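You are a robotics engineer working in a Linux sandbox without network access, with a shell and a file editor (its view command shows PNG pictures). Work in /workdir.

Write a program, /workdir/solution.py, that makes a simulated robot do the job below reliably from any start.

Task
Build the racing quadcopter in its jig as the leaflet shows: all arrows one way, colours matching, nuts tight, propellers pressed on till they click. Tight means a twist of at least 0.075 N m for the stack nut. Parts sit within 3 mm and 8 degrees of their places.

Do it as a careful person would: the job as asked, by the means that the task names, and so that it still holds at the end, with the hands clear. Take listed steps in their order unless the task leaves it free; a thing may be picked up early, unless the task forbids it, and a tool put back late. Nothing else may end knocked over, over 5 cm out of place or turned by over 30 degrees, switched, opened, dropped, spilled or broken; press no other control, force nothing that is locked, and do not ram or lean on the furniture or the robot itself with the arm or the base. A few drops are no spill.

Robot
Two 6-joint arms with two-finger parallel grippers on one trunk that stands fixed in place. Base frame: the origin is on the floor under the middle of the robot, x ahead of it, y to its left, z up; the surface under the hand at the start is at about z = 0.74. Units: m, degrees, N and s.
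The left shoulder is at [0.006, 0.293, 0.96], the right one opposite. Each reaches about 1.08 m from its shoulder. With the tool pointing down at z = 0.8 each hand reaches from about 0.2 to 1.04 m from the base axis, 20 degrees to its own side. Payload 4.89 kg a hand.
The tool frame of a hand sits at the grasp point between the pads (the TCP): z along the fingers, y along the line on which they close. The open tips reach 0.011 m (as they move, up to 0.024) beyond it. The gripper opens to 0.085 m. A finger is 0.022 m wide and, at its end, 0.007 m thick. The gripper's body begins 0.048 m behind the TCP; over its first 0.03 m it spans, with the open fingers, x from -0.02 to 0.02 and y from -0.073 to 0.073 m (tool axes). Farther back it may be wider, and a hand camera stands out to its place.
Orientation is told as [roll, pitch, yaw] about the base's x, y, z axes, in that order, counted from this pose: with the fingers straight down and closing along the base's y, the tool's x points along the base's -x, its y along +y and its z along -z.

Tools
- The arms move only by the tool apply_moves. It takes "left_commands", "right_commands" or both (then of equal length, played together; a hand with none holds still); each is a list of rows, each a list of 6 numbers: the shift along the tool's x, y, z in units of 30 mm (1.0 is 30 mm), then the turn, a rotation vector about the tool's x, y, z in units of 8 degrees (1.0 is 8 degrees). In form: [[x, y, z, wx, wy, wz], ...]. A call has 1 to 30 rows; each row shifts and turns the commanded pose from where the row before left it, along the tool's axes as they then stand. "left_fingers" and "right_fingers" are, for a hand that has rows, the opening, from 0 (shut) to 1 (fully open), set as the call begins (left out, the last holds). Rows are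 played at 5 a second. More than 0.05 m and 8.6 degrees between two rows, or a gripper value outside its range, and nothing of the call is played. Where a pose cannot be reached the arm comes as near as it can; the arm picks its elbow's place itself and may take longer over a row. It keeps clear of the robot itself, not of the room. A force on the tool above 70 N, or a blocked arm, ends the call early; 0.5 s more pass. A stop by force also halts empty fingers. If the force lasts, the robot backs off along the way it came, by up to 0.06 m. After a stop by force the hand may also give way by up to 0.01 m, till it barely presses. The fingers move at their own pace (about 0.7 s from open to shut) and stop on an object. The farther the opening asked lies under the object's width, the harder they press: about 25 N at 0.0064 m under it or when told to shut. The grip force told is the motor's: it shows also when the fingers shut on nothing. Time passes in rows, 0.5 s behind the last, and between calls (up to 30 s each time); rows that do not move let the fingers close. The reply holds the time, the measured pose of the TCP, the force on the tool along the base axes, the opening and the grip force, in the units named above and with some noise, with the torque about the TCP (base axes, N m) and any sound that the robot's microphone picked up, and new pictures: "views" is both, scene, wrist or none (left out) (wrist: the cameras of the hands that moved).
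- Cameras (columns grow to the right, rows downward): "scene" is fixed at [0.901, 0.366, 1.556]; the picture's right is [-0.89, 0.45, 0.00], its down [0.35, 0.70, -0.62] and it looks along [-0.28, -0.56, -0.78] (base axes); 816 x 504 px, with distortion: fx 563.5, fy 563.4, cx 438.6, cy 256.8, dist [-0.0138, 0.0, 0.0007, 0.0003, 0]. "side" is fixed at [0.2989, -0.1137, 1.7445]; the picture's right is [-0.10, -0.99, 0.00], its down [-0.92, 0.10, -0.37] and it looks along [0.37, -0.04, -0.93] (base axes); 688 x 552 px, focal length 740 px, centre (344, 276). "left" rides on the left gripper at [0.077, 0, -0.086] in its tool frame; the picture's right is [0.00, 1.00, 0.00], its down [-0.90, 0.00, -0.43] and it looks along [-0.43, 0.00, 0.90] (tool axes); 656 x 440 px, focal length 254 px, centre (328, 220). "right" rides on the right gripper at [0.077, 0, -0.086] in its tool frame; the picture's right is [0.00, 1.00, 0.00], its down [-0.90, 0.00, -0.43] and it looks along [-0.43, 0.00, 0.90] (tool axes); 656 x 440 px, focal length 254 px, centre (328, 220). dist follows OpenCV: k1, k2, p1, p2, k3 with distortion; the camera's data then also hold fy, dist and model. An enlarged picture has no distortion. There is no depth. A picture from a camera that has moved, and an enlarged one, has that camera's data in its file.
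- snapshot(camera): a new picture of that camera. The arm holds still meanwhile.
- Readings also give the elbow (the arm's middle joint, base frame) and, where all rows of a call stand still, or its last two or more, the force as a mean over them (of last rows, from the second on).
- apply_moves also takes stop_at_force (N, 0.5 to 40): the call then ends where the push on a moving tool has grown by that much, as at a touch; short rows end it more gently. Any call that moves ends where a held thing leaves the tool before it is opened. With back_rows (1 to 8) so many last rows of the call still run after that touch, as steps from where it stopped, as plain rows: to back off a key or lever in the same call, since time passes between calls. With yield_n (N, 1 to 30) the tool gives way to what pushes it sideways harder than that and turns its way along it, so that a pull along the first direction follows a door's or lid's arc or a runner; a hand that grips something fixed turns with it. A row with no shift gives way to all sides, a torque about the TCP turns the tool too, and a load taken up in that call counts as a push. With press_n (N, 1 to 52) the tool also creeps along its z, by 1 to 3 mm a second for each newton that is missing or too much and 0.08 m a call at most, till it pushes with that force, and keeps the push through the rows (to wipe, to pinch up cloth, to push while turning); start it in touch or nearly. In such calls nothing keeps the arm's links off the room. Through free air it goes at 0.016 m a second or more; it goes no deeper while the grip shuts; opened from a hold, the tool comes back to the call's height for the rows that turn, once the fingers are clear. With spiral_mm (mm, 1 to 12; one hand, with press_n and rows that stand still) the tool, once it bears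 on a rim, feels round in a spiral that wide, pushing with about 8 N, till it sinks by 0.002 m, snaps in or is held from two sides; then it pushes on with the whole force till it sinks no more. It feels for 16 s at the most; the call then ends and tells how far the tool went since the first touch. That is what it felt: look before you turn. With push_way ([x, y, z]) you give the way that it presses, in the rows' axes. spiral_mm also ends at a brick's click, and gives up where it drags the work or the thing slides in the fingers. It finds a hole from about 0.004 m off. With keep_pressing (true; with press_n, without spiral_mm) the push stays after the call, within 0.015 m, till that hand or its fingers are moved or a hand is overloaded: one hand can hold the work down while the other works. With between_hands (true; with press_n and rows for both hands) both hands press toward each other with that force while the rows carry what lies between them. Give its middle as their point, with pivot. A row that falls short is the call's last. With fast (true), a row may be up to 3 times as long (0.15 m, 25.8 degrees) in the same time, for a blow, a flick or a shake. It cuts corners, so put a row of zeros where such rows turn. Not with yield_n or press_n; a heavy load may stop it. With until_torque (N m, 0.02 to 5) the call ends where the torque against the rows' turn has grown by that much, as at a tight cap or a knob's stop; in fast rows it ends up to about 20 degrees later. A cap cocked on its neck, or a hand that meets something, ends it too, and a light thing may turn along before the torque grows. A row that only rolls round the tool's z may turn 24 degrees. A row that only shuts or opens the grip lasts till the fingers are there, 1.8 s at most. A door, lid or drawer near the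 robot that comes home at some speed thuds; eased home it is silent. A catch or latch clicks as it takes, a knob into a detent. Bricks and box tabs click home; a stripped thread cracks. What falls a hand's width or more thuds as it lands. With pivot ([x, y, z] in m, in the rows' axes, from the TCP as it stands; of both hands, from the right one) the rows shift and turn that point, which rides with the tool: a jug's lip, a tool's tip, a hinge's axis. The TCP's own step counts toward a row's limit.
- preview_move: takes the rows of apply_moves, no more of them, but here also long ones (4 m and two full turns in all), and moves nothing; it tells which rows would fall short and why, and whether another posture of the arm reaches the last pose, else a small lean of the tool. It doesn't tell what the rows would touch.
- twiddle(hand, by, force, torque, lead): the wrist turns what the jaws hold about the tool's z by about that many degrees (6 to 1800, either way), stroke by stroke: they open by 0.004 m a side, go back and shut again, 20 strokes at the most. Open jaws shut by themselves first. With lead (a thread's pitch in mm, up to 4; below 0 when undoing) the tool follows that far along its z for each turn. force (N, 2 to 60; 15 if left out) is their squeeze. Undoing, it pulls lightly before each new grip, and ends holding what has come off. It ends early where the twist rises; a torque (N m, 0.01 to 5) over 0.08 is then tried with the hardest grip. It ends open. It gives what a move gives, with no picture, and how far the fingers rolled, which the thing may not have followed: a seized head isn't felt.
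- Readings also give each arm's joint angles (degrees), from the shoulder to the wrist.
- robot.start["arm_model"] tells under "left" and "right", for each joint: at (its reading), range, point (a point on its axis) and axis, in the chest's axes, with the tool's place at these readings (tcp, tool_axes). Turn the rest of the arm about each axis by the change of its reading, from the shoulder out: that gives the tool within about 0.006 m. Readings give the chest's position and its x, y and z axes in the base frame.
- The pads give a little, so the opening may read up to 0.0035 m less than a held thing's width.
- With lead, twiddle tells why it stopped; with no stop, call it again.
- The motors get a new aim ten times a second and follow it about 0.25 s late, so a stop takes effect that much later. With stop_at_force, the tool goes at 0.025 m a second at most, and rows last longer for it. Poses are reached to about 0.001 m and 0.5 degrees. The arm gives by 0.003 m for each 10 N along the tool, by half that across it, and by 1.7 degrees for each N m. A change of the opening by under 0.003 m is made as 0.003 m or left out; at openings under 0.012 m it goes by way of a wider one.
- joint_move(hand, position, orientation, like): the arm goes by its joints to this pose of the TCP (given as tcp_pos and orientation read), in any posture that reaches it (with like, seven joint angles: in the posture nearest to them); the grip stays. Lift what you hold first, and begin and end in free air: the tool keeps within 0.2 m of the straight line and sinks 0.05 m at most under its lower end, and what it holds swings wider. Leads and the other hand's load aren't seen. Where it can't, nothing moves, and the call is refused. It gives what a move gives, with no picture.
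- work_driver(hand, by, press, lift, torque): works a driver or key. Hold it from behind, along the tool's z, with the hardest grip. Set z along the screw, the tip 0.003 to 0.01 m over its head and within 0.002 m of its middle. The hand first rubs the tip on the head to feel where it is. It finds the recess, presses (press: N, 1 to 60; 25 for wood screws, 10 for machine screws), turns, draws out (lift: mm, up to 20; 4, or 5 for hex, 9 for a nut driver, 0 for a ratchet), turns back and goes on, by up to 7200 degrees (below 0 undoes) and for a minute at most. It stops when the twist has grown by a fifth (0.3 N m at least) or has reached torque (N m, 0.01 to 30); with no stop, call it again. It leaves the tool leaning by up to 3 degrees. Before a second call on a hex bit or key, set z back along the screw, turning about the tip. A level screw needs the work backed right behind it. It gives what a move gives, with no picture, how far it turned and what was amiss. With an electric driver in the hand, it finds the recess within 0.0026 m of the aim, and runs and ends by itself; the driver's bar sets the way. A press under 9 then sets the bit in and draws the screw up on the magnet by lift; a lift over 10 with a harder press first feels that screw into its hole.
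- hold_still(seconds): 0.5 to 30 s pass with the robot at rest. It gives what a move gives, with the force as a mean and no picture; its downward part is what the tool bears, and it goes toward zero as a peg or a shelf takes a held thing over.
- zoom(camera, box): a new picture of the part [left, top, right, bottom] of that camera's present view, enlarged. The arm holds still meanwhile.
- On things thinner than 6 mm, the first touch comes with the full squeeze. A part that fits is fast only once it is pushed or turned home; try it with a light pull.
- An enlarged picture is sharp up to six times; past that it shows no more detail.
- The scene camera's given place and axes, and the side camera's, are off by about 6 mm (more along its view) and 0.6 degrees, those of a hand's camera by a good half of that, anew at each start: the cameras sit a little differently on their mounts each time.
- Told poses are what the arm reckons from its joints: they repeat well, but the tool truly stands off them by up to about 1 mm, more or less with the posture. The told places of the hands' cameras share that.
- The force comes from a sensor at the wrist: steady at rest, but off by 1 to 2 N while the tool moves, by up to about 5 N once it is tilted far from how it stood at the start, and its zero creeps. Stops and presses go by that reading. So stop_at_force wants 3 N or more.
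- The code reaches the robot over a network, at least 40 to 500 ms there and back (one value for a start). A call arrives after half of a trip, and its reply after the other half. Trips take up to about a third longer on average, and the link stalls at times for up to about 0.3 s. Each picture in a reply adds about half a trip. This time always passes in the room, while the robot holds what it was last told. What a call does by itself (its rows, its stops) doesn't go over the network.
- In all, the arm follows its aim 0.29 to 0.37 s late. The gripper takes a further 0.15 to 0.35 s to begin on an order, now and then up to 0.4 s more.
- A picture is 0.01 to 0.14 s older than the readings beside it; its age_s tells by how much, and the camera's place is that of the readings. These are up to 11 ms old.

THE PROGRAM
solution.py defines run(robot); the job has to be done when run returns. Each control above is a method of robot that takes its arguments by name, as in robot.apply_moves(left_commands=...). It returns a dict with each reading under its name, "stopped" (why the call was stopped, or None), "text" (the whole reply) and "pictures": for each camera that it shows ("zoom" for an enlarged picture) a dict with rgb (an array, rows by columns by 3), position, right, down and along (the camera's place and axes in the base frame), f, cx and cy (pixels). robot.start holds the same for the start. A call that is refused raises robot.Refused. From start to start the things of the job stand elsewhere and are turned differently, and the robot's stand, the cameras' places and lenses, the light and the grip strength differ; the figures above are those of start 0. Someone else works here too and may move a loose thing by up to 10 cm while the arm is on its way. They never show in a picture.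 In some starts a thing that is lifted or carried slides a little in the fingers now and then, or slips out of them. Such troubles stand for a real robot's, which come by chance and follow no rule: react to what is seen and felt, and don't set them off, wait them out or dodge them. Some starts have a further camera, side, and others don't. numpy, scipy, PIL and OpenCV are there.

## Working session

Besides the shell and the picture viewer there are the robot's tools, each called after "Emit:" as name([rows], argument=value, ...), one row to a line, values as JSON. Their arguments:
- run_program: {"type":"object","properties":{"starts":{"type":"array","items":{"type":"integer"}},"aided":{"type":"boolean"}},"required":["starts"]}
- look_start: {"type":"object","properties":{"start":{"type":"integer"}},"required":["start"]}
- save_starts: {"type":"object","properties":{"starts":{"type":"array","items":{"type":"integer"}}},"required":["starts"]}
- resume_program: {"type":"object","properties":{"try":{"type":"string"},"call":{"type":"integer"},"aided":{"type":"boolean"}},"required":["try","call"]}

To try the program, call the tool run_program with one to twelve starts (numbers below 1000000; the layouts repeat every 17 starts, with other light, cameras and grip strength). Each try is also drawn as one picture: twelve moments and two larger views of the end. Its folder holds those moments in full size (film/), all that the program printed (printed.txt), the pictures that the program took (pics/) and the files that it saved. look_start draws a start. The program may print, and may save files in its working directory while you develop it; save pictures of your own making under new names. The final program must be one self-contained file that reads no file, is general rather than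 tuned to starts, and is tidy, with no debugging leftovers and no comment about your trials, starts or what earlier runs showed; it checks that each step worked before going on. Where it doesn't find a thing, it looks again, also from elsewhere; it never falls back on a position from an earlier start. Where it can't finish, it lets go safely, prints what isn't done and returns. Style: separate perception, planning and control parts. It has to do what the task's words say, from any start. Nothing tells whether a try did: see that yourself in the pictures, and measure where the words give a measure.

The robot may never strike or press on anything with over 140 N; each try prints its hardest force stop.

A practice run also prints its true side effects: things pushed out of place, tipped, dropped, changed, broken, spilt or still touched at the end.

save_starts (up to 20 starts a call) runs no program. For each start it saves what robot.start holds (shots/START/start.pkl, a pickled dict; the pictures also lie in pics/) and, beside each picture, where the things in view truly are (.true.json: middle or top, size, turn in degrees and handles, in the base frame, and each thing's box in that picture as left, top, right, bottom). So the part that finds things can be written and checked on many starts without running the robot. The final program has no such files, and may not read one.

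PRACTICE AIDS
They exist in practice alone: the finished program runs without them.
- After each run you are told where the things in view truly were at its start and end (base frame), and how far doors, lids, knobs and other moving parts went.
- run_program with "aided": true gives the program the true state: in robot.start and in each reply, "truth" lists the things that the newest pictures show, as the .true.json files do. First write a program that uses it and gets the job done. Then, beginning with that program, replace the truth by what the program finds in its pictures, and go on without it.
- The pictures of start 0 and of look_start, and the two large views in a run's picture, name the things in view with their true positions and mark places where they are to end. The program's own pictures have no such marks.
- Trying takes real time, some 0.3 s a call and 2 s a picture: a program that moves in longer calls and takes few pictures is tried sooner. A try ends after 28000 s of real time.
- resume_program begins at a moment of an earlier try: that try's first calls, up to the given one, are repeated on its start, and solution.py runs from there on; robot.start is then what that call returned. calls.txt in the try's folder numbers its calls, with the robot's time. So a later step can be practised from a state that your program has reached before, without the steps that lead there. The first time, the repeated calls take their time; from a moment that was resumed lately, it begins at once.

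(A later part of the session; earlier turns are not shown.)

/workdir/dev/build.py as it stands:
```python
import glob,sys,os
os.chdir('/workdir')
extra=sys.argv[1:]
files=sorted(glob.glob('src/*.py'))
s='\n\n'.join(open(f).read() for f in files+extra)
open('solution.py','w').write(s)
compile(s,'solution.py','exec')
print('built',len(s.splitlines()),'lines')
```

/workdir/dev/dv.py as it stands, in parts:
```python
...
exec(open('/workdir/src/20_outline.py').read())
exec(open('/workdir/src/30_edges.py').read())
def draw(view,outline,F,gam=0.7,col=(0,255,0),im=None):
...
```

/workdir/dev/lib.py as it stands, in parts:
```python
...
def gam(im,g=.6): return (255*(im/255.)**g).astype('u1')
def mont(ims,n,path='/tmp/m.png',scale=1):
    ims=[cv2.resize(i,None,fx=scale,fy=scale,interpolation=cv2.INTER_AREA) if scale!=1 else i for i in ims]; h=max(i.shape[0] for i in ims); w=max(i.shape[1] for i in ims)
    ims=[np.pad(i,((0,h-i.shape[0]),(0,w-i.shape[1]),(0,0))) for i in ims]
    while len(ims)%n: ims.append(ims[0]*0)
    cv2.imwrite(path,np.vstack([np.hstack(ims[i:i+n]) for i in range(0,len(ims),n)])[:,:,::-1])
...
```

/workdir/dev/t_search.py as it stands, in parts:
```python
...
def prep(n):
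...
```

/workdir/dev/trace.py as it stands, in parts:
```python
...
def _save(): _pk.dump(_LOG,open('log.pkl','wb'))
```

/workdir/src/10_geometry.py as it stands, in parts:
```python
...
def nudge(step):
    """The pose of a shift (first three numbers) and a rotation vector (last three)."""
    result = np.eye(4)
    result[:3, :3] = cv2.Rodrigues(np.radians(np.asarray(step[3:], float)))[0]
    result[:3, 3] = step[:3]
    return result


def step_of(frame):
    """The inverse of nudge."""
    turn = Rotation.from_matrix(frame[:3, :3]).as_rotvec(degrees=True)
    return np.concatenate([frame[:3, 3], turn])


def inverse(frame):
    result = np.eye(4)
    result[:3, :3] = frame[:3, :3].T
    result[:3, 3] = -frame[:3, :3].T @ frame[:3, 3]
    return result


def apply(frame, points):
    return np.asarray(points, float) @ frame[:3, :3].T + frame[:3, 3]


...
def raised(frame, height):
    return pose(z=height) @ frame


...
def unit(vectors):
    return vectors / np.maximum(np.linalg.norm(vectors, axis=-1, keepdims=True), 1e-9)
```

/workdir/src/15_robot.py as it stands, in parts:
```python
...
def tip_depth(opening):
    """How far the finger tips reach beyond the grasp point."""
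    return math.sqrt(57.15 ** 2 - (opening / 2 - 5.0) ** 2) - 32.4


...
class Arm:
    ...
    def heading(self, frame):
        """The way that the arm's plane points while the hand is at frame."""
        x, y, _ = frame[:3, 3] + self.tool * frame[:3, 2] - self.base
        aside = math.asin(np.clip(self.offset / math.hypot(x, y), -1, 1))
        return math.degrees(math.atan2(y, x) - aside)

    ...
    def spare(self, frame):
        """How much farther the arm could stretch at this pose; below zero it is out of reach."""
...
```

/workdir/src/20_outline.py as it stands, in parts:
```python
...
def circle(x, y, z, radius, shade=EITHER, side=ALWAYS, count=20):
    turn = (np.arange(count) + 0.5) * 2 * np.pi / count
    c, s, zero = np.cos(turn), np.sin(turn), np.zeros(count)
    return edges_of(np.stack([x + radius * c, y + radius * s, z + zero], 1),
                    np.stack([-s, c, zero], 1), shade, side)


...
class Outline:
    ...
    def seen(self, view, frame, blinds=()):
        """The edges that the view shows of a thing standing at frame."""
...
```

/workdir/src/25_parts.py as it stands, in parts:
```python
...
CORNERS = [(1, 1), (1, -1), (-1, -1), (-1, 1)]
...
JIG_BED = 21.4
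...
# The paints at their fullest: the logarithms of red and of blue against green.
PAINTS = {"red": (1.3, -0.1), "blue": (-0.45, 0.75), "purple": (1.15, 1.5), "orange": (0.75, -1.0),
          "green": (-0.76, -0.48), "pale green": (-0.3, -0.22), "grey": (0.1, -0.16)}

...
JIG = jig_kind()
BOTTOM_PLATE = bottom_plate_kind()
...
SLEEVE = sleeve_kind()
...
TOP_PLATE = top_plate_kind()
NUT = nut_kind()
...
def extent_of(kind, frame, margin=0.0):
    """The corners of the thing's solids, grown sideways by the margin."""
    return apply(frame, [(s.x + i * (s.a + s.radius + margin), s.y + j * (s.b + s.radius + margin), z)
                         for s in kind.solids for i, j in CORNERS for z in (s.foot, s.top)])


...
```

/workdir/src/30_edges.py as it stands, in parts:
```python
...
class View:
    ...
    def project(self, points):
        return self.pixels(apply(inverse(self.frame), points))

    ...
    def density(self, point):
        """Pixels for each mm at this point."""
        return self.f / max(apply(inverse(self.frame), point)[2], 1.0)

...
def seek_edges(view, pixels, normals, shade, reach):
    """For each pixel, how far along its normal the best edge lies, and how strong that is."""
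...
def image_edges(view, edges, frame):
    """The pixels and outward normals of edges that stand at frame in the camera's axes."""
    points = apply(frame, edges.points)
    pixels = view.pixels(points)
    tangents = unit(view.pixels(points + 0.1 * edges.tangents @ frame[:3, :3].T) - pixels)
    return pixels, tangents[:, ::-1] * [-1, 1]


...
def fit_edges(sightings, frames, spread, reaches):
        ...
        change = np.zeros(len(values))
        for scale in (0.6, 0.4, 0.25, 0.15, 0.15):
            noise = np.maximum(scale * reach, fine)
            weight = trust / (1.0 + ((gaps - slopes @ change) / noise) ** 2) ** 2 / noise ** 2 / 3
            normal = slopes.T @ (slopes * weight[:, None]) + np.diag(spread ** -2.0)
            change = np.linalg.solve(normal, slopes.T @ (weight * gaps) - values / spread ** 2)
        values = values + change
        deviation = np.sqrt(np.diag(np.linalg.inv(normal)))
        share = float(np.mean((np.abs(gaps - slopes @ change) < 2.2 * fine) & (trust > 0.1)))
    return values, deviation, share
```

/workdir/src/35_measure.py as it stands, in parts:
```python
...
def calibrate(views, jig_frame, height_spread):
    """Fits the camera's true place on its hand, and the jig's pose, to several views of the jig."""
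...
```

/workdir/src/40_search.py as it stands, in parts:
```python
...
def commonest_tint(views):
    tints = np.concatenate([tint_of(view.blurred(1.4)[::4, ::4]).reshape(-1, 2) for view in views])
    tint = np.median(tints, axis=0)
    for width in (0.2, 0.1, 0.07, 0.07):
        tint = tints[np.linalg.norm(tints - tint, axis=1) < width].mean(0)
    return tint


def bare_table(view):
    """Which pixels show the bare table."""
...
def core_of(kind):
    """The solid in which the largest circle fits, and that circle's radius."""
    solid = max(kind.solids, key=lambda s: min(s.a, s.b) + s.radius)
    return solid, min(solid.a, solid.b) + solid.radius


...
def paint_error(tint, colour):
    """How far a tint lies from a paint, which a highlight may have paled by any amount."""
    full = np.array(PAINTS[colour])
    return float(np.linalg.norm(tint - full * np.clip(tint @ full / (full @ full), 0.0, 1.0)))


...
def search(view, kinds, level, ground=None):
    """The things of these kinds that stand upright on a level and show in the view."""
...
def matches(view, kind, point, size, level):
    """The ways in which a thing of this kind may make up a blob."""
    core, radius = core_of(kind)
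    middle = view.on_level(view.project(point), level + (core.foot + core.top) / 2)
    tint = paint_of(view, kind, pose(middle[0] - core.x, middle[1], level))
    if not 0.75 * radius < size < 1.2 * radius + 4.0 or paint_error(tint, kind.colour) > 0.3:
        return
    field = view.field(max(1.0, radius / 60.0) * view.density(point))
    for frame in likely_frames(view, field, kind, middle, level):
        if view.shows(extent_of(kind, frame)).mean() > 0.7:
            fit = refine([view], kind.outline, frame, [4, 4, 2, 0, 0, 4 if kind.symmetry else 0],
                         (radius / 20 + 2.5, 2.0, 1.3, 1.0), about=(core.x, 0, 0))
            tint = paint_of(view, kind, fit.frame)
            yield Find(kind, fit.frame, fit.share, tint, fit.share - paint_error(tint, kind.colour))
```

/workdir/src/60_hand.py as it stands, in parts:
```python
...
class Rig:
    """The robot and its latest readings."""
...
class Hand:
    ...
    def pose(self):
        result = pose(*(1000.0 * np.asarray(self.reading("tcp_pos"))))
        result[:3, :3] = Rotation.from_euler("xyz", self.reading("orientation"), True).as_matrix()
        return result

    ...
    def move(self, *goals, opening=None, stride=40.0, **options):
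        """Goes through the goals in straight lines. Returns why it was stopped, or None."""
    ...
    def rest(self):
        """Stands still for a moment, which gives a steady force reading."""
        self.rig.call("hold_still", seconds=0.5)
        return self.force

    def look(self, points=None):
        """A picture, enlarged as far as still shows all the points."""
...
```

```bash
cd /workdir; cat > /tmp/a.py <<'E'
exec(open('/workdir/dev/t_search.py').read().split("def one")[0])
def show(v,kind,F,sc=6,r=22):
    c=v.project(apply(F,[core_of(kind)[0].x,0,6])); x0,y0=int(c[0]-r),int(c[1]-r)
    im=cv2.warpAffine(gam(v.rgb,.7),np.float32([[sc,0,-x0*sc],[0,sc,-y0*sc]]),(2*r*sc,2*r*sc),flags=cv2.INTER_CUBIC)
    e=kind.outline.seen(v,F); fr=inverse(v.frame)@F
    px,nm=image_edges(v,e,fr); d=v.density(F[:3,3]); gap,st=seek_edges(v,px,nm,e.shade,1.0*d)
    for p,g,s in zip(px,gap,st):
        cv2.circle(im,(int((p[0]-x0)*sc),int((p[1]-y0)*sc)),1,(0,255,0) if s>0.0325 and abs(g)<1.1 else ((255,0,0) if s>0.0325 else (0,0,255)),-1)
    return im
ims=[]
for n,cases in ((5,[(4,NUT,709,-392),(1,NUT,694,-457),(5,SLEEVE,520,-354),(0,TOP_PLATE,545,-440)]),(7,[(1,NUT,697,-430),(5,SLEEVE,511,-95),(13,SLEEVE,958,205),(2,TOP_PLATE,807,-467)]),(9,[(3,BOTTOM_PLATE,818,-222),(12,SLEEVE,633,95),(0,NUT,480,-363),(1,TOP_PLATE,772,-483)])):
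    V,J,_=prep(n)
    for i,k,x,y in cases:
        f=min(search(V[i],[k],740.),key=lambda f:np.hypot(f.frame[0,3]-x,f.frame[1,3]-y))
        big=k in(TOP_PLATE,BOTTOM_PLATE)
        ims.append(show(V[i],k,f.frame,*((2,80) if big else (8,20))))
mont(ims,4)
E
python3 /tmp/a.py
```

```text
(no output)
```

View /tmp/m.png

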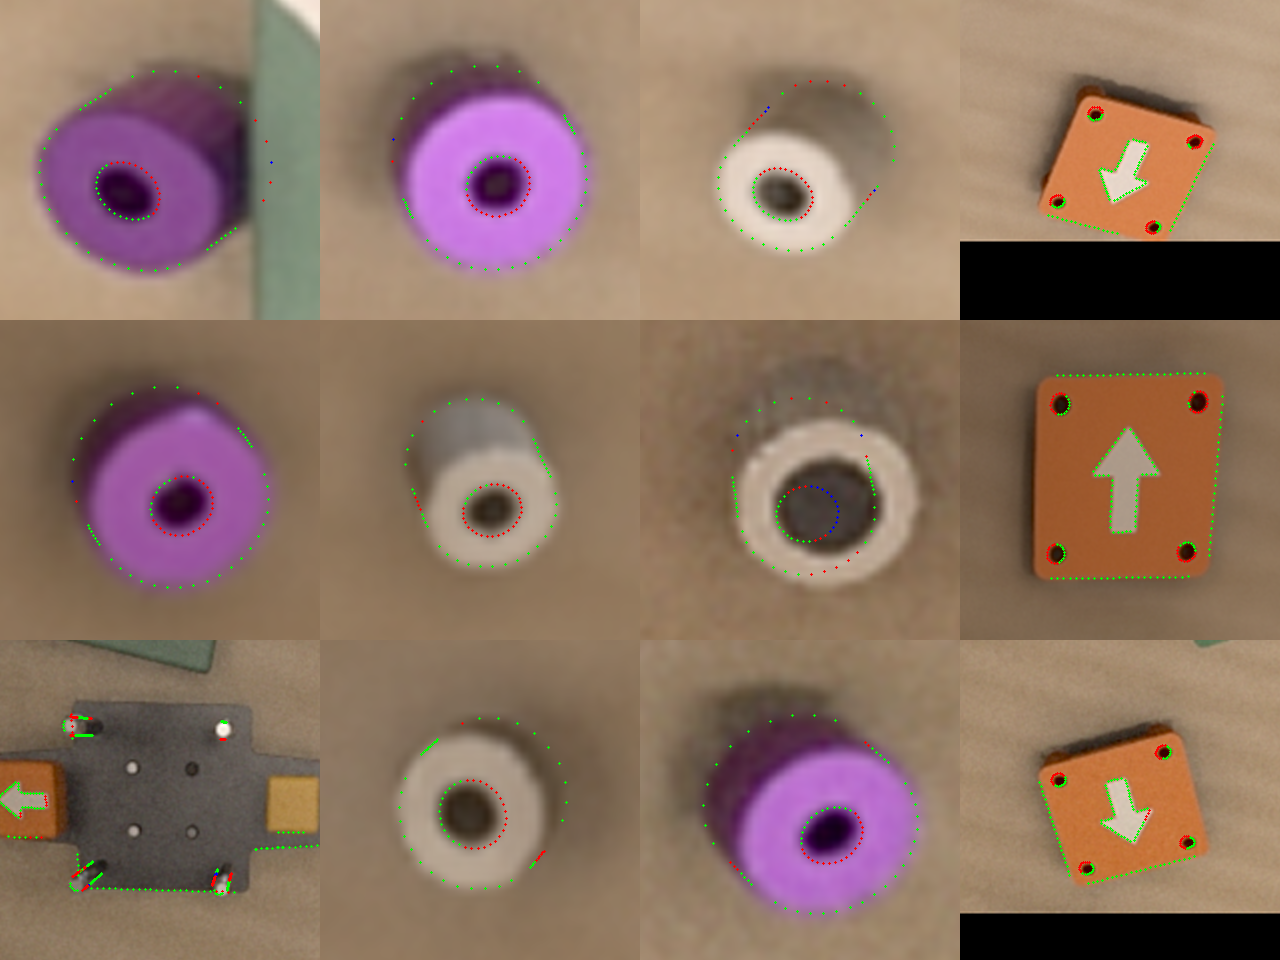

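```bash
cd /workdir; python3 - <<'E'
s=open('/workdir/src/30_edges.py').read()
s=s.replace("< 2.2 * fine) &","< 3.2 * fine) &")
open('/workdir/src/30_edges.py','w').write(s)
s=open('/workdir/src/40_search.py').read()
s=s.replace("np.clip(tint @ full / (full @ full), 0.0, 1.0)))","np.clip(tint @ full / (full @ full), 0.15, 1.0)))").replace("may have paled by any amount","may have paled")
s=s.replace("(radius / 20 + 2.5, 2.0, 1.3, 1.0)","(radius / 20 + 2.5, 2.0, 1.6, 1.6)")
s=s.replace("fit.share - paint_error(tint, kind.colour))","fit.share - 1.5 * paint_error(tint, kind.colour))")
open('/workdir/src/40_search.py','w').write(s)
s=open('/workdir/src/25_parts.py').read()
s=s.replace('"purple": (1.15, 1.5), "orange": (0.75, -1.0)','"purple": (1.1, 1.55), "orange": (0.85, -1.05)').replace('"grey": (0.1, -0.16)','"grey": (0.07, -0.12)')
open('/workdir/src/25_parts.py','w').write(s)
E
OMP_NUM_THREADS=1 python3 dev/t_search.py | cut -c1-170
```

```text
1 0.99 0.97 [-0.29, 0.54, 0.0, -0.25] t5 [(bma:2 bp:3 fc:1 j:1 rma:2 rp:2 sc:1 sn:4 ss:6 tp:1)]
     [968. 305. 740.] v13 spacer sleeve 0.57 [ 0.04 -0.06]
     [956. 257. 740.] v13 spacer sleeve 0.57 [ 0.04 -0.06]
2 0.98 0.97 [-0.03, 0.85, 0.0, 0.23] t5 [(bma:2 bp:3 fc:1 j:1 rma:2 rp:2 sc:1 sn:4 ss:5 tp:1)]
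     [567. -48. 740.] v11 spacer sleeve 0.60 [0.02 0.01]
3 0.99 0.98 [-0.19, -0.15, 0.0, 0.53] t5 [(bma:2 bp:3 fc:1 j:1 rma:2 rp:2 sc:1 sn:4 ss:9 tp:1)]
     [908. 256. 740.] v13 spacer sleeve 0.66 [ 0.04 -0.07]
     [1052.   78.  740.] v3 spacer sleeve 0.60 [0.04 0.01]
     [1051.   87.  740.] v13 spacer sleeve 0.59 [ 0.08 -0.05]
     [919. 305. 740.] v13 spacer sleeve 0.58 [ 0.03 -0.07]
     [793.  64. 740.] v12 spacer sleeve 0.56 [ 0.03 -0.01]
4 0.98 0.97 [0.82, -0.29, 0.0, 0.06] t4 [(bma:2 bp:3 fc:1 j:1 rma:2 rp:2 sc:1 sn:4 ss:6 tp:1)]
     [907. 258. 740.] v13 spacer sleeve 0.64 [ 0.04 -0.07]
     [918. 307. 740.] v13 spacer sleeve 0.63 [ 0.03 -0.06]
5 0.98 0.97 [-0.21, 0.77, 0.0, 0.11] t5 [(bma:2 bp:3 fc:1 j:1 rma:2 rp:2 sc:1 sn:4 ss:7 tp:1)]
     [522. -82. 740.] v5 spacer sleeve 0.66 [0.01 0.02]
     [958. 154. 740.] v13 spacer sleeve 0.64 [ 0.05 -0.06]
     [967. 204. 740.] v13 spacer sleeve 0.62 [ 0.04 -0.06]
6 0.98 0.97 [0.23, -0.07, 0.0, -0.56] t4 [(bma:2 bp:3 fc:1 j:1 rma:2 rp:2 sc:1 sn:4 ss:6 tp:1)]
     [909. 255. 740.] v13 spacer sleeve 0.65 [ 0.03 -0.06]
     [920. 304. 740.] v13 spacer sleeve 0.58 [ 0.02 -0.05]
7 0.95 0.97 [0.5, -0.24, 0.0, 0.49] t5 [(bma:2 bp:3 fc:1 j:1 rma:2 rp:2 sc:1 sn:4 ss:6 tp:1)]
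     [ 623. -125.  740.] v4 stack nut 0.74 [0.64 0.91]
     [958. 205. 740.] v13 spacer sleeve 0.71 [ 0.04 -0.07]
     [970. 254. 740.] v13 spacer sleeve 0.69 [ 0.04 -0.07]
8 0.98 0.98 [-0.16, 0.25, -0.0, 0.03] t5 [(bma:2 bp:3 fc:1 j:1 rma:2 rp:2 sc:1 sn:4 ss:6 tp:1)]
     [ 500. -105.  740.] v5 spacer sleeve 0.68 [ 0.01 -0.02]
     [ 537. -122.  740.] v5 spacer sleeve 0.56 [0.01 0.01]
9 0.98 0.96 [0.15, 1.17, 0.0, 0.02] t4 [(bma:2 bp:3 fc:1 j:1 rma:3 rp:2 sc:1 sn:4 ss:6 tp:1)]
     [577. -43. 739.] v11 red motor arm 0.79 [ 1.2 -0.2] | v5 red propeller 0.64 [ 1.04 -0.05] | v4 red motor arm 0.61 [ 0.58 -0.04]
     [909. 154. 740.] v13 spacer sleeve 0.70 [ 0.05 -0.08]
     [918. 206. 740.] v13 spacer sleeve 0.61 [ 0.05 -0.08]
     [573. -34. 739.] v12 red motor arm 0.56 [ 0.88 -0.07]
10 0.98 0.97 [-0.02, -0.09, 0.0, -0.52] t4 [(bma:2 bp:3 fc:1 j:1 rma:2 rp:3 sc:1 sn:4 ss:6 tp:1)]
     [959. 209. 740.] v13 spacer sleeve 0.72 [ 0.05 -0.08]
     [971. 255. 740.] v13 spacer sleeve 0.69 [ 0.06 -0.08]
     [773.  -4. 740.] v12 red propeller 0.58 [ 0.05 -0.03]
11 0.98 0.97 [0.69, -0.99, -0.0, -0.28] t5 [(bma:2 bp:3 fc:1 j:1 rma:2 rp:2 sc:1 sn:4 ss:10 tp:1)]
     [785.  13. 740.] v12 spacer sleeve 0.68 [ 0.04 -0.02]
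     [ 576. -521.  740.] v1 stack nut 0.66 [0.64 0.88]
     [572.  13. 740.] v11 spacer sleeve 0.59 [0.02 0.  ]
     [955. 154. 740.] v13 spacer sleeve 0.58 [ 0.04 -0.08]
     [966. 204. 740.] v13 spacer sleeve 0.58 [ 0.05 -0.08]
     [811.   6. 740.] v4 spacer sleeve 0.57 [0.03 0.01]
     [1000.   99.  740.] v13 spacer sleeve 0.56 [ 0.07 -0.06]
12 0.97 0.97 [0.0, 0.26, 0.0, -0.67] t5 [(bma:2 bp:3 fc:1 j:1 rma:2 rp:3 sc:1 sn:4 ss:7 tp:1)]
     [959. 256. 740.] v13 spacer sleeve 0.71 [ 0.03 -0.06]
     [971. 305. 740.] v13 spacer sleeve 0.70 [ 0.04 -0.06]
     [576. 239. 740.] v11 spacer sleeve 0.68 [0.02 0.  ]
     [984.  55. 740.] v13 red propeller 0.57 [ 0.05 -0.03]
```

```bash
cd /workdir; cat > /tmp/a.py <<'E'
exec(open('/workdir/dev/t_search.py').read().split("def one")[0])
ims=[]
for n in (1,3,4,6,8,12):
    V,J,_=prep(n)
    for i in (0,2):
        b=bare_table(V[i]); im=gam(V[i].rgb,.7); ims.append(im.copy()); im[b]=im[b]//2+np.array([0,0,70],'u1'); ims.append(im)
mont(ims,4,scale=.5)
E
python3 /tmp/a.py
```

```text
(no output)
```

View /tmp/m.png

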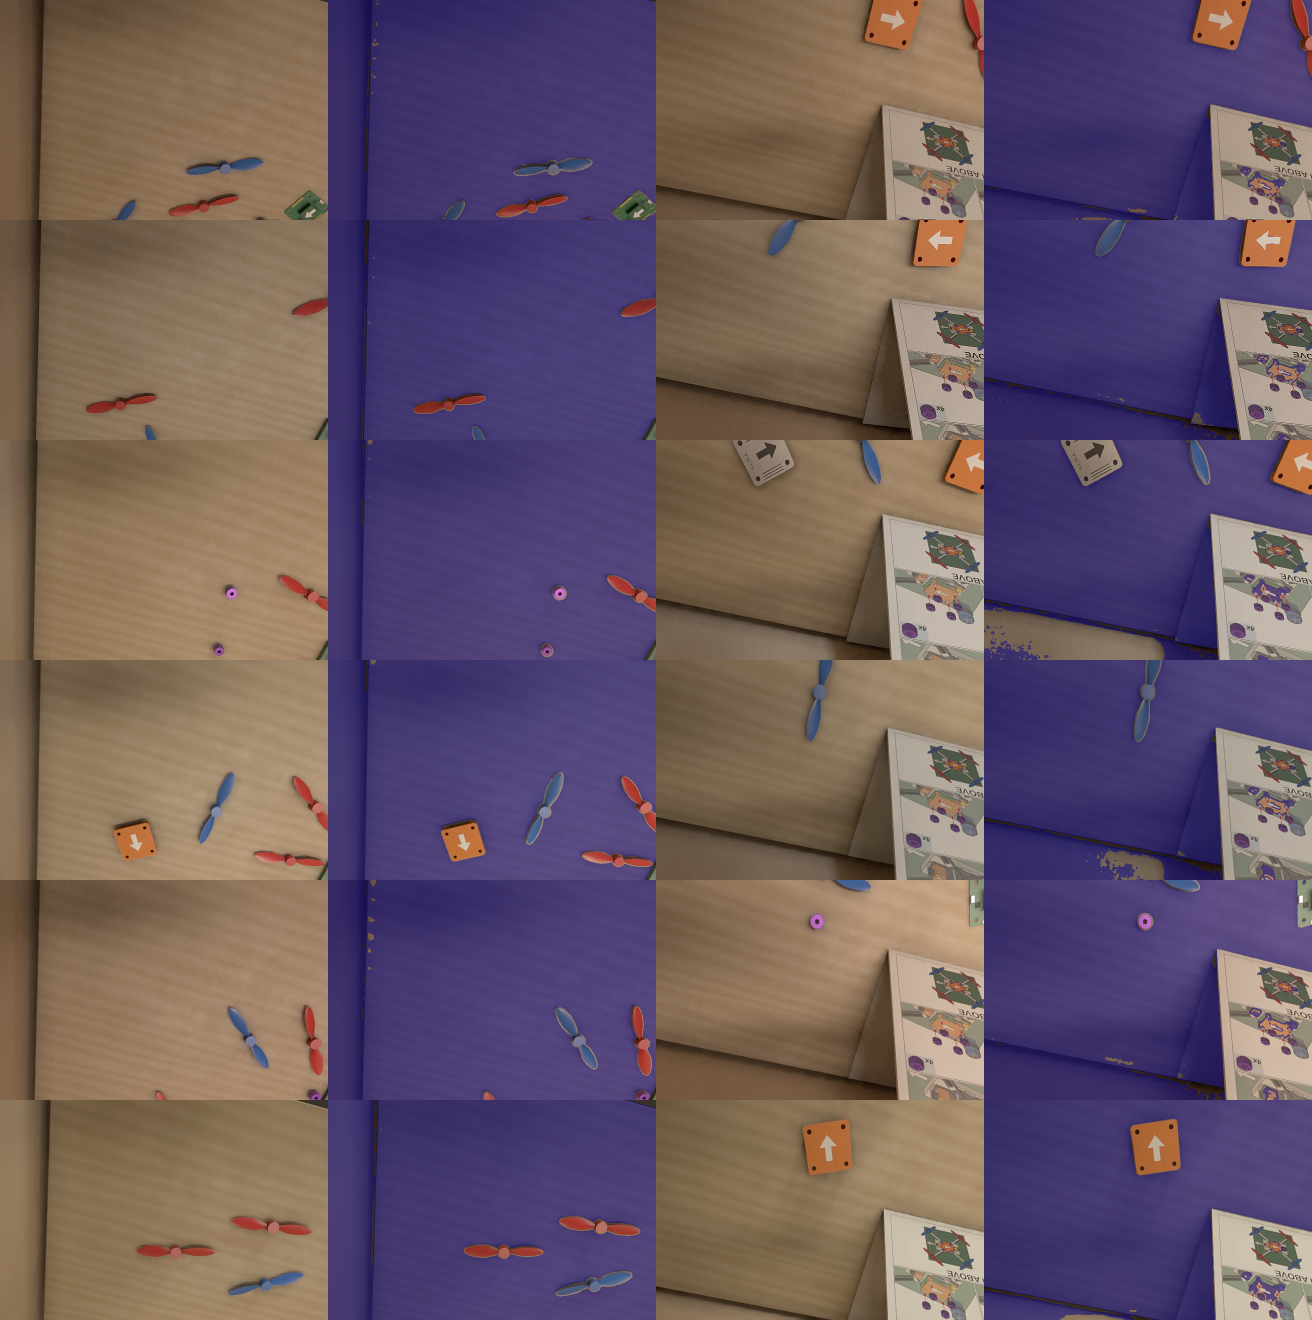

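```bash
cd /workdir; for f in e5 e6 e7 e8 e9 e10; do echo "## $f"; cat dev/$f.py; done; python3 - <<'E'
import pickle,numpy as np
s=pickle.load(open('/workdir/shots/0/start.pkl','rb'))
np.set_printoptions(suppress=True,precision=3)
for side in ('left','right'):
    m=s['arm_model'][side]
    for p,a,r in zip(m['point'],m['axis'],m['range']): print(side,np.array(p),np.array(a),r)
    print(m['tcp'])
for n in range(17):
    s=pickle.load(open(f'/workdir/shots/{n}/start.pkl','rb')); print(n,s['left_tcp_pos'],s['left_orientation'],s['right_tcp_pos'],s['right_orientation'],s['chest position'])
E
```

```text
## e5
def run(robot):
  try:
    rig=start_rig(robot); L,R=rig.left,rig.right
    k=MOTOR_ARM['red']; held=inverse(grasp_of(k))
    for i in range(4):
        v=R.look(extent_of(k,R.pose@held,5))
        fit=refine([v],k.outline,v.hand@held,[2,1,1,1,2,1],(2,1.2,.8,.5,.4),about=(78,0,4)); _tr('HELD',f6(inverse(v.hand)@fit.frame),fit.share)
        rig.call('hold_still',seconds=2.0)
    for i in range(1,7):
        R.move(pose(460+40*i,-80-27*i,880,72.7-21.6*i))
        if R.width<3: break
        v=R.look(extent_of(k,R.pose@held,5))
        fit=refine([v],k.outline,v.hand@held,[2,1,1,1,2,1],(2,1.2,.8,.5,.4),about=(78,0,4)); _tr('HELD',f6(inverse(v.hand)@fit.frame),fit.share)
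  except Trouble as t: print(t)
  _save()
## e6
def run(robot):
  try:
    rig=start_rig(robot); L,R=rig.left,rig.right
    B=pose(664.8,-181.4,740+JIG_BED,-102.7)@pose(0.2,0.5,0,-0.5)
    for col,(x,y,z,yaw),t in (('red',(559,-139,749,9),45),('blue',(688,129,740,-86),135),('red',(815,16,740,11),-135)):
        fit_on(R,MOTOR_ARM[col],pose(x,y,z,yaw)@pose(-63),B@pose(0,0,2.6,t),B,53)
    fit_on(R,SPEED_CONTROLLER,pose(745.4,-361.3,740,-91.3),B@pose(z=7.4),B,48,0)
  except Trouble as t: print(t)
  _save()
## e7
def small_on(R,k,F,S,B,lift,gyaw,seat_yaw,force=8,rel=True):
    held=pick(R,k,levelled(F,F[2,3])@pose(yaw=gyaw-yaw_of(F)))
    S=S@pose(yaw=seat_yaw)
    v,held=hover(R,k,held,S,lift+12,apply(B,[(x,y,50) for x,y in SCREWS]))
    insert(R,k,held,S,lift,force)
    if not rel: return
    release(R,k)
    v=R.look(extent_of(k,S,25)); fit=refine([v],k.outline,S,[2,2,1,0,0,0],(2,1.2,.8,.5)); _tr('SEAT',k.name,f6(inverse(S)@fit.frame),fit.share)
def run(robot):
  try:
    rig=start_rig(robot); L,R=rig.left,rig.right
    B=pose(664.8,-181.4,740+JIG_BED,-102.7)@pose(0.2,0.5,0,-0.5)
    for (x,y,g),(sx,sy),sy_ in zip(((783.5,-297.2,70),(721,-66,80),(803,102,30),(622,190,30)),SCREWS,(135,45,135,45)):
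        small_on(R,SLEEVE,pose(x,y,740),B@pose(sx,sy,16),B,39,g,sy_)
    fit_on(R,FLIGHT_CONTROLLER,pose(788.2,-448.1,740,-177.9),B@pose(z=28),B,28,90,tz=45)
    fit_on(R,TOP_PLATE,pose(493.7,-364.3,740,21.4),B@pose(z=30),B,26,0,tz=45)
  except Trouble as t: print(t)
  _save()
## e8
def prop_on(R,col,F,A,turn,mode):
    k=PROPELLER[col]
    held=pick(R,k,F)
    S=A@pose(MOTOR_AT,0,MOTOR_TOP,turn)
    v,held=hover(R,k,held,S,25,apply(A,[(MOTOR_AT+x,y,0) for x,y in ((-40,-16),(16,16),(16,-16),(-40,16))]))
    fit=refine([v],MOTOR_ARM[col].outline,A,[1,1,.2,0,0,.5],(1.5,1.2,.8,.5),blinds=blinds_of(k,v.hand@held),about=(MOTOR_AT,0,20)); _tr('TARGET',f6(inverse(A@pose(MOTOR_AT))@fit.frame@pose(MOTOR_AT)),fit.share,np.round(fit.deviation,2))
    S=fit.frame@pose(MOTOR_AT,0,MOTOR_TOP,turn)
    insert(R,k,held,S,10,force=4)
    G=S@inverse(held)
    if mode==0:
        for f in (6,10,14,18,22,28):
            R.play([np.zeros(6)]*5,press_n=f); _tr('PRESS',f,f6(inverse(G)@R.pose))
    else:
        R.play([np.zeros(6)]*8,press_n=22); _tr('PRESS',f6(inverse(G)@R.pose))
    R.rest(); R.move(raised(R.pose,3),stride=1,stop_at_force=30); R.rest(); _tr('PULL',f6(inverse(G)@R.pose),R.force)
    release(R,k)
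    v=R.look(extent_of(k,S,5)); fit=refine([v],k.outline,S,[1,1,2,1,1,2],(2,1.2,.8,.5)); _tr('SEAT',k.name,f6(inverse(S)@fit.frame),fit.share)
def run(robot):
  try:
    rig=start_rig(robot); L,R=rig.left,rig.right
    B=pose(664.8,-181.4,740+JIG_BED,-102.7)@pose(0.2,0.5,0,-0.5)
    prop_on(R,'red',pose(617.8,-437.3,740,71.7),B@pose(0,0,2.9,45),90,0)
    prop_on(R,'blue',pose(532.2,-555.3,740,76.5),B@pose(0,0,2.9,-45),90,1)
  except Trouble as t: print(t)
  _save()
## e9
def small_on(R,k,F,S,B,lift,gyaw,seat_yaw,force=8,rel=True):
    held=pick(R,k,levelled(F,F[2,3])@pose(yaw=gyaw-yaw_of(F)))
    S=S@pose(yaw=seat_yaw)
    v,held=hover(R,k,held,S,lift+12,apply(B,[(x,y,50) for x,y in SCREWS]))
    insert(R,k,held,S,lift,force)
    if not rel: return
    release(R,k)
    v=R.look(extent_of(k,S,25)); fit=refine([v],k.outline,S,[2,2,1,0,0,0],(2,1.2,.8,.5)); _tr('SEAT',k.name,f6(inverse(S)@fit.frame),fit.share)

def run(robot):
  try:
    rig=start_rig(robot); L,R=rig.left,rig.right
    B=pose(664.8,-181.4,740+JIG_BED,-102.7)@pose(0.2,0.5,0,-0.5)
    for (x,y,g),(sx,sy),sy_ in zip(((783.5,-297.2,70),(721,-66,80),(803,102,30),(622,190,30)),SCREWS,(135,45,135,45)):
        small_on(R,SLEEVE,pose(x,y,740),B@pose(sx,sy,16.4),B,39,g,sy_)
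    fit_on(R,FLIGHT_CONTROLLER,pose(788.2,-448.1,740,-177.9),B@pose(z=28.7),B,28,90,tz=45)
    fit_on(R,TOP_PLATE,pose(493.7,-364.3,740,21.4),B@pose(z=30.7),B,26,0,tz=45)
  except Trouble as t: print(t)
  _save()
## e10
def run(robot):
  try:
    rig=start_rig(robot); L,R=rig.left,rig.right
    B=pose(664.8,-181.4,740+JIG_BED,-102.7)@pose(0.2,0.5,0,-0.5)
    k=NUT
    for i,((x,y,g),(sx,sy),sy_) in enumerate(zip(((544,-186,80),(688,-591,0)),SCREWS,(135,45))):
        held=pick(R,k,pose(x,y,740,g)); S=B@pose(sx,sy,46,sy_)
        v,held=hover(R,k,held,S,19,apply(B,[(x,y,50) for x,y in SCREWS]))
        insert(R,k,held,S,9,4); G=S@inverse(held)
        for j in range(4):
            r=rig.call('twiddle',hand='right',by=(360,720)[i],force=15,torque=0.085,lead=0.8); _tr('TW',f6(inverse(G)@R.pose),{a:b for a,b in r.items() if not a.startswith(('left','right','chest','text'))}); _tr(r['text'][-500:] if j==0 else '')
            R.look(extent_of(k,S,25))
            if r['stopped']: break
        R.aim=R.pose
        R.move(raised(R.pose,40)); v=R.look(extent_of(k,S,25)); fit=refine([v],k.outline,S,[.3,.3,3,0,0,0],(4,3,2,1.2,.8,.5)); _tr('SEAT',k.name,f6(inverse(S)@fit.frame),fit.share)
  except Trouble as t: print(t)
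  _save()
left [0.06 0.42 0.  ] [ 0.  0. -1.] [-170.0, 170.0]
left [0.006 0.293 0.   ] [0.392 0.92  0.   ] [-95.0, 112.0]
left [0.006 0.293 0.   ] [0. 0. 0.] [0.0, 0.0]
left [0.158 0.371 0.411] [0.392 0.92  0.   ] [2.0, 164.0]
left [0.515 0.219 0.353] [-0.392 -0.92   0.   ] [-66.0, 273.0]
left [0.465 0.102 0.353] [ 0.92  -0.392  0.001] [-170.0, 170.0]
left [0.557 0.063 0.253] [-0.001 -0.     1.   ] [-175.0, 175.0]
[0.5574, 0.0627, 0.1113]
right [ 0.06 -0.42  0.  ] [0. 0. 1.] [-170.0, 170.0]
right [ 0.092 -0.286  0.   ] [0.236 0.972 0.   ] [-95.0, 112.0]
right [ 0.092 -0.286  0.   ] [0. 0. 0.] [0.0, 0.0]
right [-0.005 -0.397  0.419] [0.236 0.972 0.   ] [2.0, 164.0]
right [ 0.35  -0.483  0.276] [-0.236 -0.972  0.   ] [-66.0, 273.0]
right [ 0.38  -0.36   0.276] [-0.972  0.236 -0.001] [-170.0, 170.0]
right [ 0.477 -0.383  0.176] [ 0.001  0.    -1.   ] [-175.0, 175.0]
[0.4771, -0.3833, 0.0344]
0 [0.5574, 0.0629, 1.0712] [0.0, -0.1, 0.1] [0.4774, -0.3831, 0.9943] [0.0, 0.0, 0.0] [0.0002, -0.0, 0.9601]
1 [0.5489, 0.114, 1.0437] [0.0, 0.0, 0.1] [0.6541, -0.4077, 1.0904] [0.0, 0.0, 0.1] [0.0001, 0.0, 0.96]
2 [0.554, 0.0864, 1.0795] [-0.1, 0.0, 0.1] [0.5792, -0.449, 1.0364] [0.1, 0.0, -0.1] [-0.0002, 0.0002, 0.9602]
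3 [0.624, 0.1165, 0.9963] [0.0, 0.0, 0.1] [0.614, -0.4501, 1.0369] [0.0, -0.1, 0.0] [0.0001, 0.0002, 0.9599]
4 [0.5515, 0.1017, 1.0397] [-0.1, 0.1, 0.1] [0.6581, -0.3545, 1.0523] [-0.2, -0.1, 0.1] [-0.0001, 0.0001, 0.96]
5 [0.5588, -0.0444, 1.0373] [0.0, 0.0, 0.1] [0.5467, -0.5671, 1.0921] [0.0, 0.0, 0.0] [0.0001, 0.0, 0.96]
6 [0.5484, 0.1159, 1.078] [0.0, -0.1, 0.0] [0.5151, -0.2978, 1.0568] [0.0, 0.0, -0.1] [0.0002, -0.0001, 0.96]
7 [0.5603, 0.002, 1.0722] [0.0, 0.0, 0.0] [0.4941, -0.4601, 1.0104] [0.0, 0.0, 0.0] [0.0001, 0.0001, 0.9599]
8 [0.5531, 0.0916, 1.0445] [0.0, 0.0, 0.0] [0.6018, -0.4776, 1.0802] [0.0, 0.0, 0.0] [0.0, -0.0, 0.96]
9 [0.6428, 0.0744, 0.9892] [0.0, 0.0, 0.1] [0.4334, -0.4561, 1.0408] [0.1, 0.1, 0.0] [0.0001, -0.0, 0.9601]
10 [0.56, 0.0222, 1.0757] [0.0, 0.0, 0.1] [0.5052, -0.4659, 1.0091] [0.0, 0.0, 0.0] [0.0002, -0.0001, 0.9601]
11 [0.5595, -0.0229, 0.9907] [0.0, 0.1, 0.0] [0.4401, -0.4011, 1.0338] [-0.2, 0.0, 0.1] [0.0, 0.0, 0.96]
12 [0.5606, -0.0084, 1.066] [0.1, -0.1, 0.2] [0.4327, -0.4318, 1.0623] [0.0, 0.0, 0.0] [0.0, -0.0, 0.9601]
13 [0.559, 0.0391, 1.0836] [0.0, 0.0, 0.0] [0.5203, -0.4539, 1.0146] [0.0, 0.1, 0.0] [0.0, -0.0, 0.96]
14 [0.5605, 0.0053, 1.035] [0.0, 0.0, 0.0] [0.537, -0.5021, 0.9871] [0.0, -0.1, 0.1] [0.0001, 0.0, 0.96]
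15 [0.5594, 0.0378, 1.066] [0.0, 0.0, 0.0] [0.54, -0.3765, 1.012] [0.0, 0.0, 0.0] [0.0001, -0.0, 0.9598]
16 [0.559, 0.0363, 1.0357] [0.0, 0.0, 0.0] [0.6141, -0.4799, 1.0707] [-0.1, 0.0, -0.1] [0.0002, -0.0003, 0.9602]
```

```bash
cd /workdir; cat > dev/e12.py <<'E'
def viewpoint(hand,target,yaw,height,lean=0.0):
    P=pose(*target,yaw)@nudge([0,0,0,0,lean,0])@pose(-0.25*height+76.75,0,height-86.4)
    back=unit(np.append(hand.arm.base[:2]-P[:2,3],0))
    for i in range(40):
        if hand.arm.spare(P)>10: break
        P[:3,3]+=10*back
    return P
def tile(x,y,a,b): return [(x+i*a,y+j*b,740) for i,j in CORNERS]
def run(robot):
    t0=_tm.time()
    rig=Rig(robot); L,R=rig.left,rig.right
    PL,PR=pose(400,450,1100),pose(400,-430,1100)
    for h in (L,R): h.move(raised(h.aim,max(0,1100-h.aim[2,3])))
    L.move(PL)
    def pair(h,x,y,yaw):
        P=pose(x,y,1100,yaw); h.move(P); h.look(); h.move(P@pose(y=40)); h.look()
    pair(R,560,-430,-10); pair(R,700,-150,0)
    v=R.look(tile(680,-210,170,220)); v.table_tint=commonest_tint([v])
    J=search(v,[JIG],740.)[0].frame; print(f6(J))
    def calib(h):
        hd=h.arm.heading(J); V=[]
        for yaw,lean in ((-140,0),(-70,-20),(0,15),(70,-20),(140,0)):
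            h.move(viewpoint(h,J[:3,3]+[0,0,15],hd+yaw,240,lean)); V.append(h.look(extent_of(JIG,J)))
        return calibrate(V,J,3.0)
    c,J,s=calib(R); print(np.round(step_of(c),2),f6(J),s)
    B=J@pose(z=JIG_BED+tip_depth(0))
    R.move(raised(B,40),opening=0); R.move(raised(B,5)); f0=R.rest(); R.move(raised(B,-4),stop_at_force=4,stride=1); f=R.rest()
    print('touch',R.pose[2,3]-tip_depth(0)-JIG_BED,f-f0,R.width)
    R.move(raised(R.pose,250),PR,opening=85)
    pair(L,740,150,0)
    _save(); print('real',round(_tm.time()-t0))
E
python3 dev/build.py dev/trace.py dev/e12.py
```

```text
built 955 lines
```

Emit:
run_program(starts=[3,7,11,12])

```text
start 3: the program crashed; ended at 15 s after 12 calls; force stops 0; side effects: none; picture: runs/017_start3/film.png
truly, at the start (base frame, m): bottom plate middle [0.623, 0.028, 0.766], turned -83.0 degrees; motor arm middle [0.558, 0.289, 0.755], turned -124.0 degrees; spacer sleeve middle [0.52, -0.137, 0.746], turned 152.0 degrees; motor arm middle [0.715, 0.027, 0.755], turned -93.0 degrees; spacer sleeve middle [0.719, 0.189, 0.746], turned -95.0 degrees; motor arm middle [1.003, 0.085, 0.755], turned -179.0 degrees; spacer sleeve middle [0.808, -0.115, 0.746], turned 179.0 degrees; motor arm middle [0.796, 0.07, 0.755], turned 92.0 degrees; spacer sleeve middle [0.553, -0.058, 0.746], turned -105.0 degrees; speed controller middle [0.79, -0.212, 0.744], turned -99.0 degrees; flight controller middle [0.685, -0.336, 0.746], turned -162.0 degrees; top plate middle [0.78, -0.38, 0.747], turned -91.0 degrees; push-on propeller middle [0.363, -0.294, 0.746], turned -159.0 degrees; stack nut middle [0.467, -0.144, 0.746], turned 67.0 degrees; push-on propeller middle [0.752, -0.545, 0.746], turned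 -131.0 degrees; stack nut middle [0.75, -0.32, 0.746], turned -169.0 degrees
truly, at the end (base frame, m): bottom plate middle [0.623, 0.028, 0.766], turned -83.0 degrees; motor arm middle [0.558, 0.289, 0.755], turned -124.0 degrees; spacer sleeve middle [0.52, -0.137, 0.746], turned 152.0 degrees; motor arm middle [0.715, 0.027, 0.755], turned -93.0 degrees; spacer sleeve middle [0.719, 0.189, 0.746], turned -95.0 degrees; motor arm middle [1.003, 0.085, 0.755], turned -179.0 degrees; spacer sleeve middle [0.808, -0.115, 0.746], turned 179.0 degrees; motor arm middle [0.796, 0.07, 0.755], turned 92.0 degrees; spacer sleeve middle [0.553, -0.058, 0.746], turned -105.0 degrees; speed controller middle [0.79, -0.212, 0.744], turned -99.0 degrees; flight controller middle [0.685, -0.336, 0.746], turned -162.0 degrees; top plate middle [0.78, -0.38, 0.747], turned -91.0 degrees; push-on propeller middle [0.363, -0.294, 0.746], turned -159.0 degrees; stack nut middle [0.467, -0.144, 0.746], turned 67.0 degrees; push-on propeller middle [0.752, -0.545, 0.746], turned -131.0 degrees; stack nut middle [0.75, -0.32, 0.746], turned -169.0 degrees
Traceback (most recent call last):
  File "solution.py", line 943, in run
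    J=search(v,[JIG],740.)[0].frame; print(f6(J))
                                           ^^
NameError: name 'f6' is not defined

start 7: the program crashed; ended at 12 s after 12 calls; force stops 0; side effects: none; picture: runs/017_start7/film.png
truly, at the start (base frame, m): bottom plate middle [0.878, -0.094, 0.766], turned -99.0 degrees; motor arm middle [0.6, 0.07, 0.755], turned 83.0 degrees; spacer sleeve middle [0.489, -0.202, 0.746], turned -167.0 degrees; motor arm middle [0.792, 0.035, 0.755], turned 75.0 degrees; spacer sleeve middle [0.548, -0.173, 0.746], turned -29.0 degrees; motor arm middle [0.701, 0.159, 0.755], turned -7.0 degrees; spacer sleeve middle [0.51, -0.093, 0.746], turned 59.0 degrees; motor arm middle [0.966, 0.027, 0.755], turned 173.0 degrees; spacer sleeve middle [0.846, -0.272, 0.746], turned -8.0 degrees; speed controller middle [0.746, -0.078, 0.744], turned 164.0 degrees; flight controller middle [0.815, -0.375, 0.746], turned -138.0 degrees; top plate middle [0.806, -0.467, 0.747], turned -179.0 degrees; push-on propeller middle [0.545, -0.634, 0.746], turned 37.0 degrees; stack nut middle [0.722, -0.377, 0.746], turned 146.0 degrees; push-on propeller middle [0.528, -0.415, 0.746], turned 72.0 degrees; stack nut middle [0.622, -0.125, 0.746], turned 48.0 degrees
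truly, at the end (base frame, m): bottom plate middle [0.878, -0.094, 0.766], turned -99.0 degrees; motor arm middle [0.6, 0.07, 0.755], turned 83.0 degrees; spacer sleeve middle [0.489, -0.202, 0.746], turned -167.0 degrees; motor arm middle [0.792, 0.035, 0.755], turned 75.0 degrees; spacer sleeve middle [0.548, -0.173, 0.746], turned -29.0 degrees; motor arm middle [0.701, 0.159, 0.755], turned -7.0 degrees; spacer sleeve middle [0.51, -0.093, 0.746], turned 59.0 degrees; motor arm middle [0.966, 0.027, 0.755], turned 173.0 degrees; spacer sleeve middle [0.846, -0.272, 0.746], turned -8.0 degrees; speed controller middle [0.746, -0.078, 0.744], turned 164.0 degrees; flight controller middle [0.815, -0.375, 0.746], turned -138.0 degrees; top plate middle [0.806, -0.467, 0.747], turned -179.0 degrees; push-on propeller middle [0.545, -0.634, 0.746], turned 37.0 degrees; stack nut middle [0.722, -0.377, 0.746], turned 146.0 degrees; push-on propeller middle [0.528, -0.415, 0.746], turned 72.0 degrees; stack nut middle [0.622, -0.125, 0.746], turned 48.0 degrees
Traceback (most recent call last):
  File "solution.py", line 943, in run
    J=search(v,[JIG],740.)[0].frame; print(f6(J))
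                                           ^^
NameError: name 'f6' is not defined

start 11: the program crashed; ended at 17 s after 12 calls; force stops 0; side effects: none; picture: runs/017_start11/film.png
truly, at the start (base frame, m): bottom plate middle [0.897, -0.18, 0.766], turned -96.0 degrees; motor arm middle [0.582, 0.019, 0.755], turned 54.0 degrees; spacer sleeve middle [0.669, 0.05, 0.746], turned -114.0 degrees; motor arm middle [0.781, 0.013, 0.755], turned 174.0 degrees; spacer sleeve middle [0.746, -0.091, 0.746], turned 87.0 degrees; motor arm middle [0.931, -0.007, 0.755], turned 176.0 degrees; spacer sleeve middle [0.767, -0.412, 0.746], turned 178.0 degrees; motor arm middle [0.953, 0.107, 0.755], turned 171.0 degrees; spacer sleeve middle [0.628, -0.153, 0.746], turned -67.0 degrees; speed controller middle [0.848, -0.319, 0.744], turned -101.0 degrees; flight controller middle [0.854, -0.425, 0.746], turned -106.0 degrees; top plate middle [0.882, -0.631, 0.747], turned -168.0 degrees; push-on propeller middle [0.551, -0.304, 0.746], turned 98.0 degrees; stack nut middle [0.576, -0.521, 0.746], turned 122.0 degrees; push-on propeller middle [0.456, -0.378, 0.746], turned 105.0 degrees; stack nut middle [0.588, -0.575, 0.746], turned -35.0 degrees
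truly, at the end (base frame, m): bottom plate middle [0.897, -0.18, 0.766], turned -96.0 degrees; motor arm middle [0.582, 0.019, 0.755], turned 54.0 degrees; spacer sleeve middle [0.669, 0.05, 0.746], turned -114.0 degrees; motor arm middle [0.781, 0.013, 0.755], turned 174.0 degrees; spacer sleeve middle [0.746, -0.091, 0.746], turned 87.0 degrees; motor arm middle [0.931, -0.007, 0.755], turned 176.0 degrees; spacer sleeve middle [0.767, -0.412, 0.746], turned 178.0 degrees; motor arm middle [0.953, 0.107, 0.755], turned 171.0 degrees; spacer sleeve middle [0.628, -0.153, 0.746], turned -67.0 degrees; speed controller middle [0.848, -0.319, 0.744], turned -101.0 degrees; flight controller middle [0.854, -0.425, 0.746], turned -106.0 degrees; top plate middle [0.882, -0.631, 0.747], turned -168.0 degrees; push-on propeller middle [0.551, -0.304, 0.746], turned 98.0 degrees; stack nut middle [0.576, -0.521, 0.746], turned 122.0 degrees; push-on propeller middle [0.456, -0.378, 0.746], turned 105.0 degrees; stack nut middle [0.588, -0.575, 0.746], turned -35.0 degrees
Traceback (most recent call last):
  File "solution.py", line 943, in run
    J=search(v,[JIG],740.)[0].frame; print(f6(J))
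                                           ^^
NameError: name 'f6' is not defined

start 12: the program crashed; ended at 15 s after 12 calls; force stops 0; side effects: none; picture: runs/017_start12/film.png
truly, at the start (base frame, m): bottom plate middle [0.907, -0.101, 0.766], turned -111.0 degrees; motor arm middle [0.8, 0.094, 0.755], turned -119.0 degrees; spacer sleeve middle [0.704, 0.011, 0.746], turned 5.0 degrees; motor arm middle [0.462, -0.015, 0.755], turned -143.0 degrees; spacer sleeve middle [0.603, -0.323, 0.746], turned -37.0 degrees; motor arm middle [0.983, 0.057, 0.755], turned 135.0 degrees; spacer sleeve middle [0.895, 0.189, 0.746], turned 68.0 degrees; motor arm middle [0.586, 0.234, 0.755], turned -45.0 degrees; spacer sleeve middle [0.548, -0.098, 0.746], turned 64.0 degrees; speed controller middle [0.788, -0.037, 0.744], turned 149.0 degrees; flight controller middle [0.713, -0.352, 0.746], turned -56.0 degrees; top plate middle [0.809, -0.511, 0.747], turned -172.0 degrees; push-on propeller middle [0.427, -0.373, 0.746], turned -8.0 degrees; stack nut middle [0.521, -0.214, 0.746], turned -122.0 degrees; push-on propeller middle [0.517, -0.368, 0.746], turned -163.0 degrees; stack nut middle [0.673, -0.542, 0.746], turned -48.0 degrees
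truly, at the end (base frame, m): bottom plate middle [0.907, -0.101, 0.766], turned -111.0 degrees; motor arm middle [0.8, 0.094, 0.755], turned -119.0 degrees; spacer sleeve middle [0.704, 0.011, 0.746], turned 5.0 degrees; motor arm middle [0.462, -0.015, 0.755], turned -143.0 degrees; spacer sleeve middle [0.603, -0.323, 0.746], turned -37.0 degrees; motor arm middle [0.983, 0.057, 0.755], turned 135.0 degrees; spacer sleeve middle [0.895, 0.189, 0.746], turned 68.0 degrees; motor arm middle [0.586, 0.234, 0.755], turned -45.0 degrees; spacer sleeve middle [0.548, -0.098, 0.746], turned 64.0 degrees; speed controller middle [0.788, -0.037, 0.744], turned 149.0 degrees; flight controller middle [0.713, -0.352, 0.746], turned -56.0 degrees; top plate middle [0.809, -0.511, 0.747], turned -172.0 degrees; push-on propeller middle [0.427, -0.373, 0.746], turned -8.0 degrees; stack nut middle [0.521, -0.214, 0.746], turned -122.0 degrees; push-on propeller middle [0.517, -0.368, 0.746], turned -163.0 degrees; stack nut middle [0.673, -0.542, 0.746], turned -48.0 degrees
Traceback (most recent call last):
  File "solution.py", line 943, in run
    J=search(v,[JIG],740.)[0].frame; print(f6(J))
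                                           ^^
NameError: name 'f6' is not defined
```

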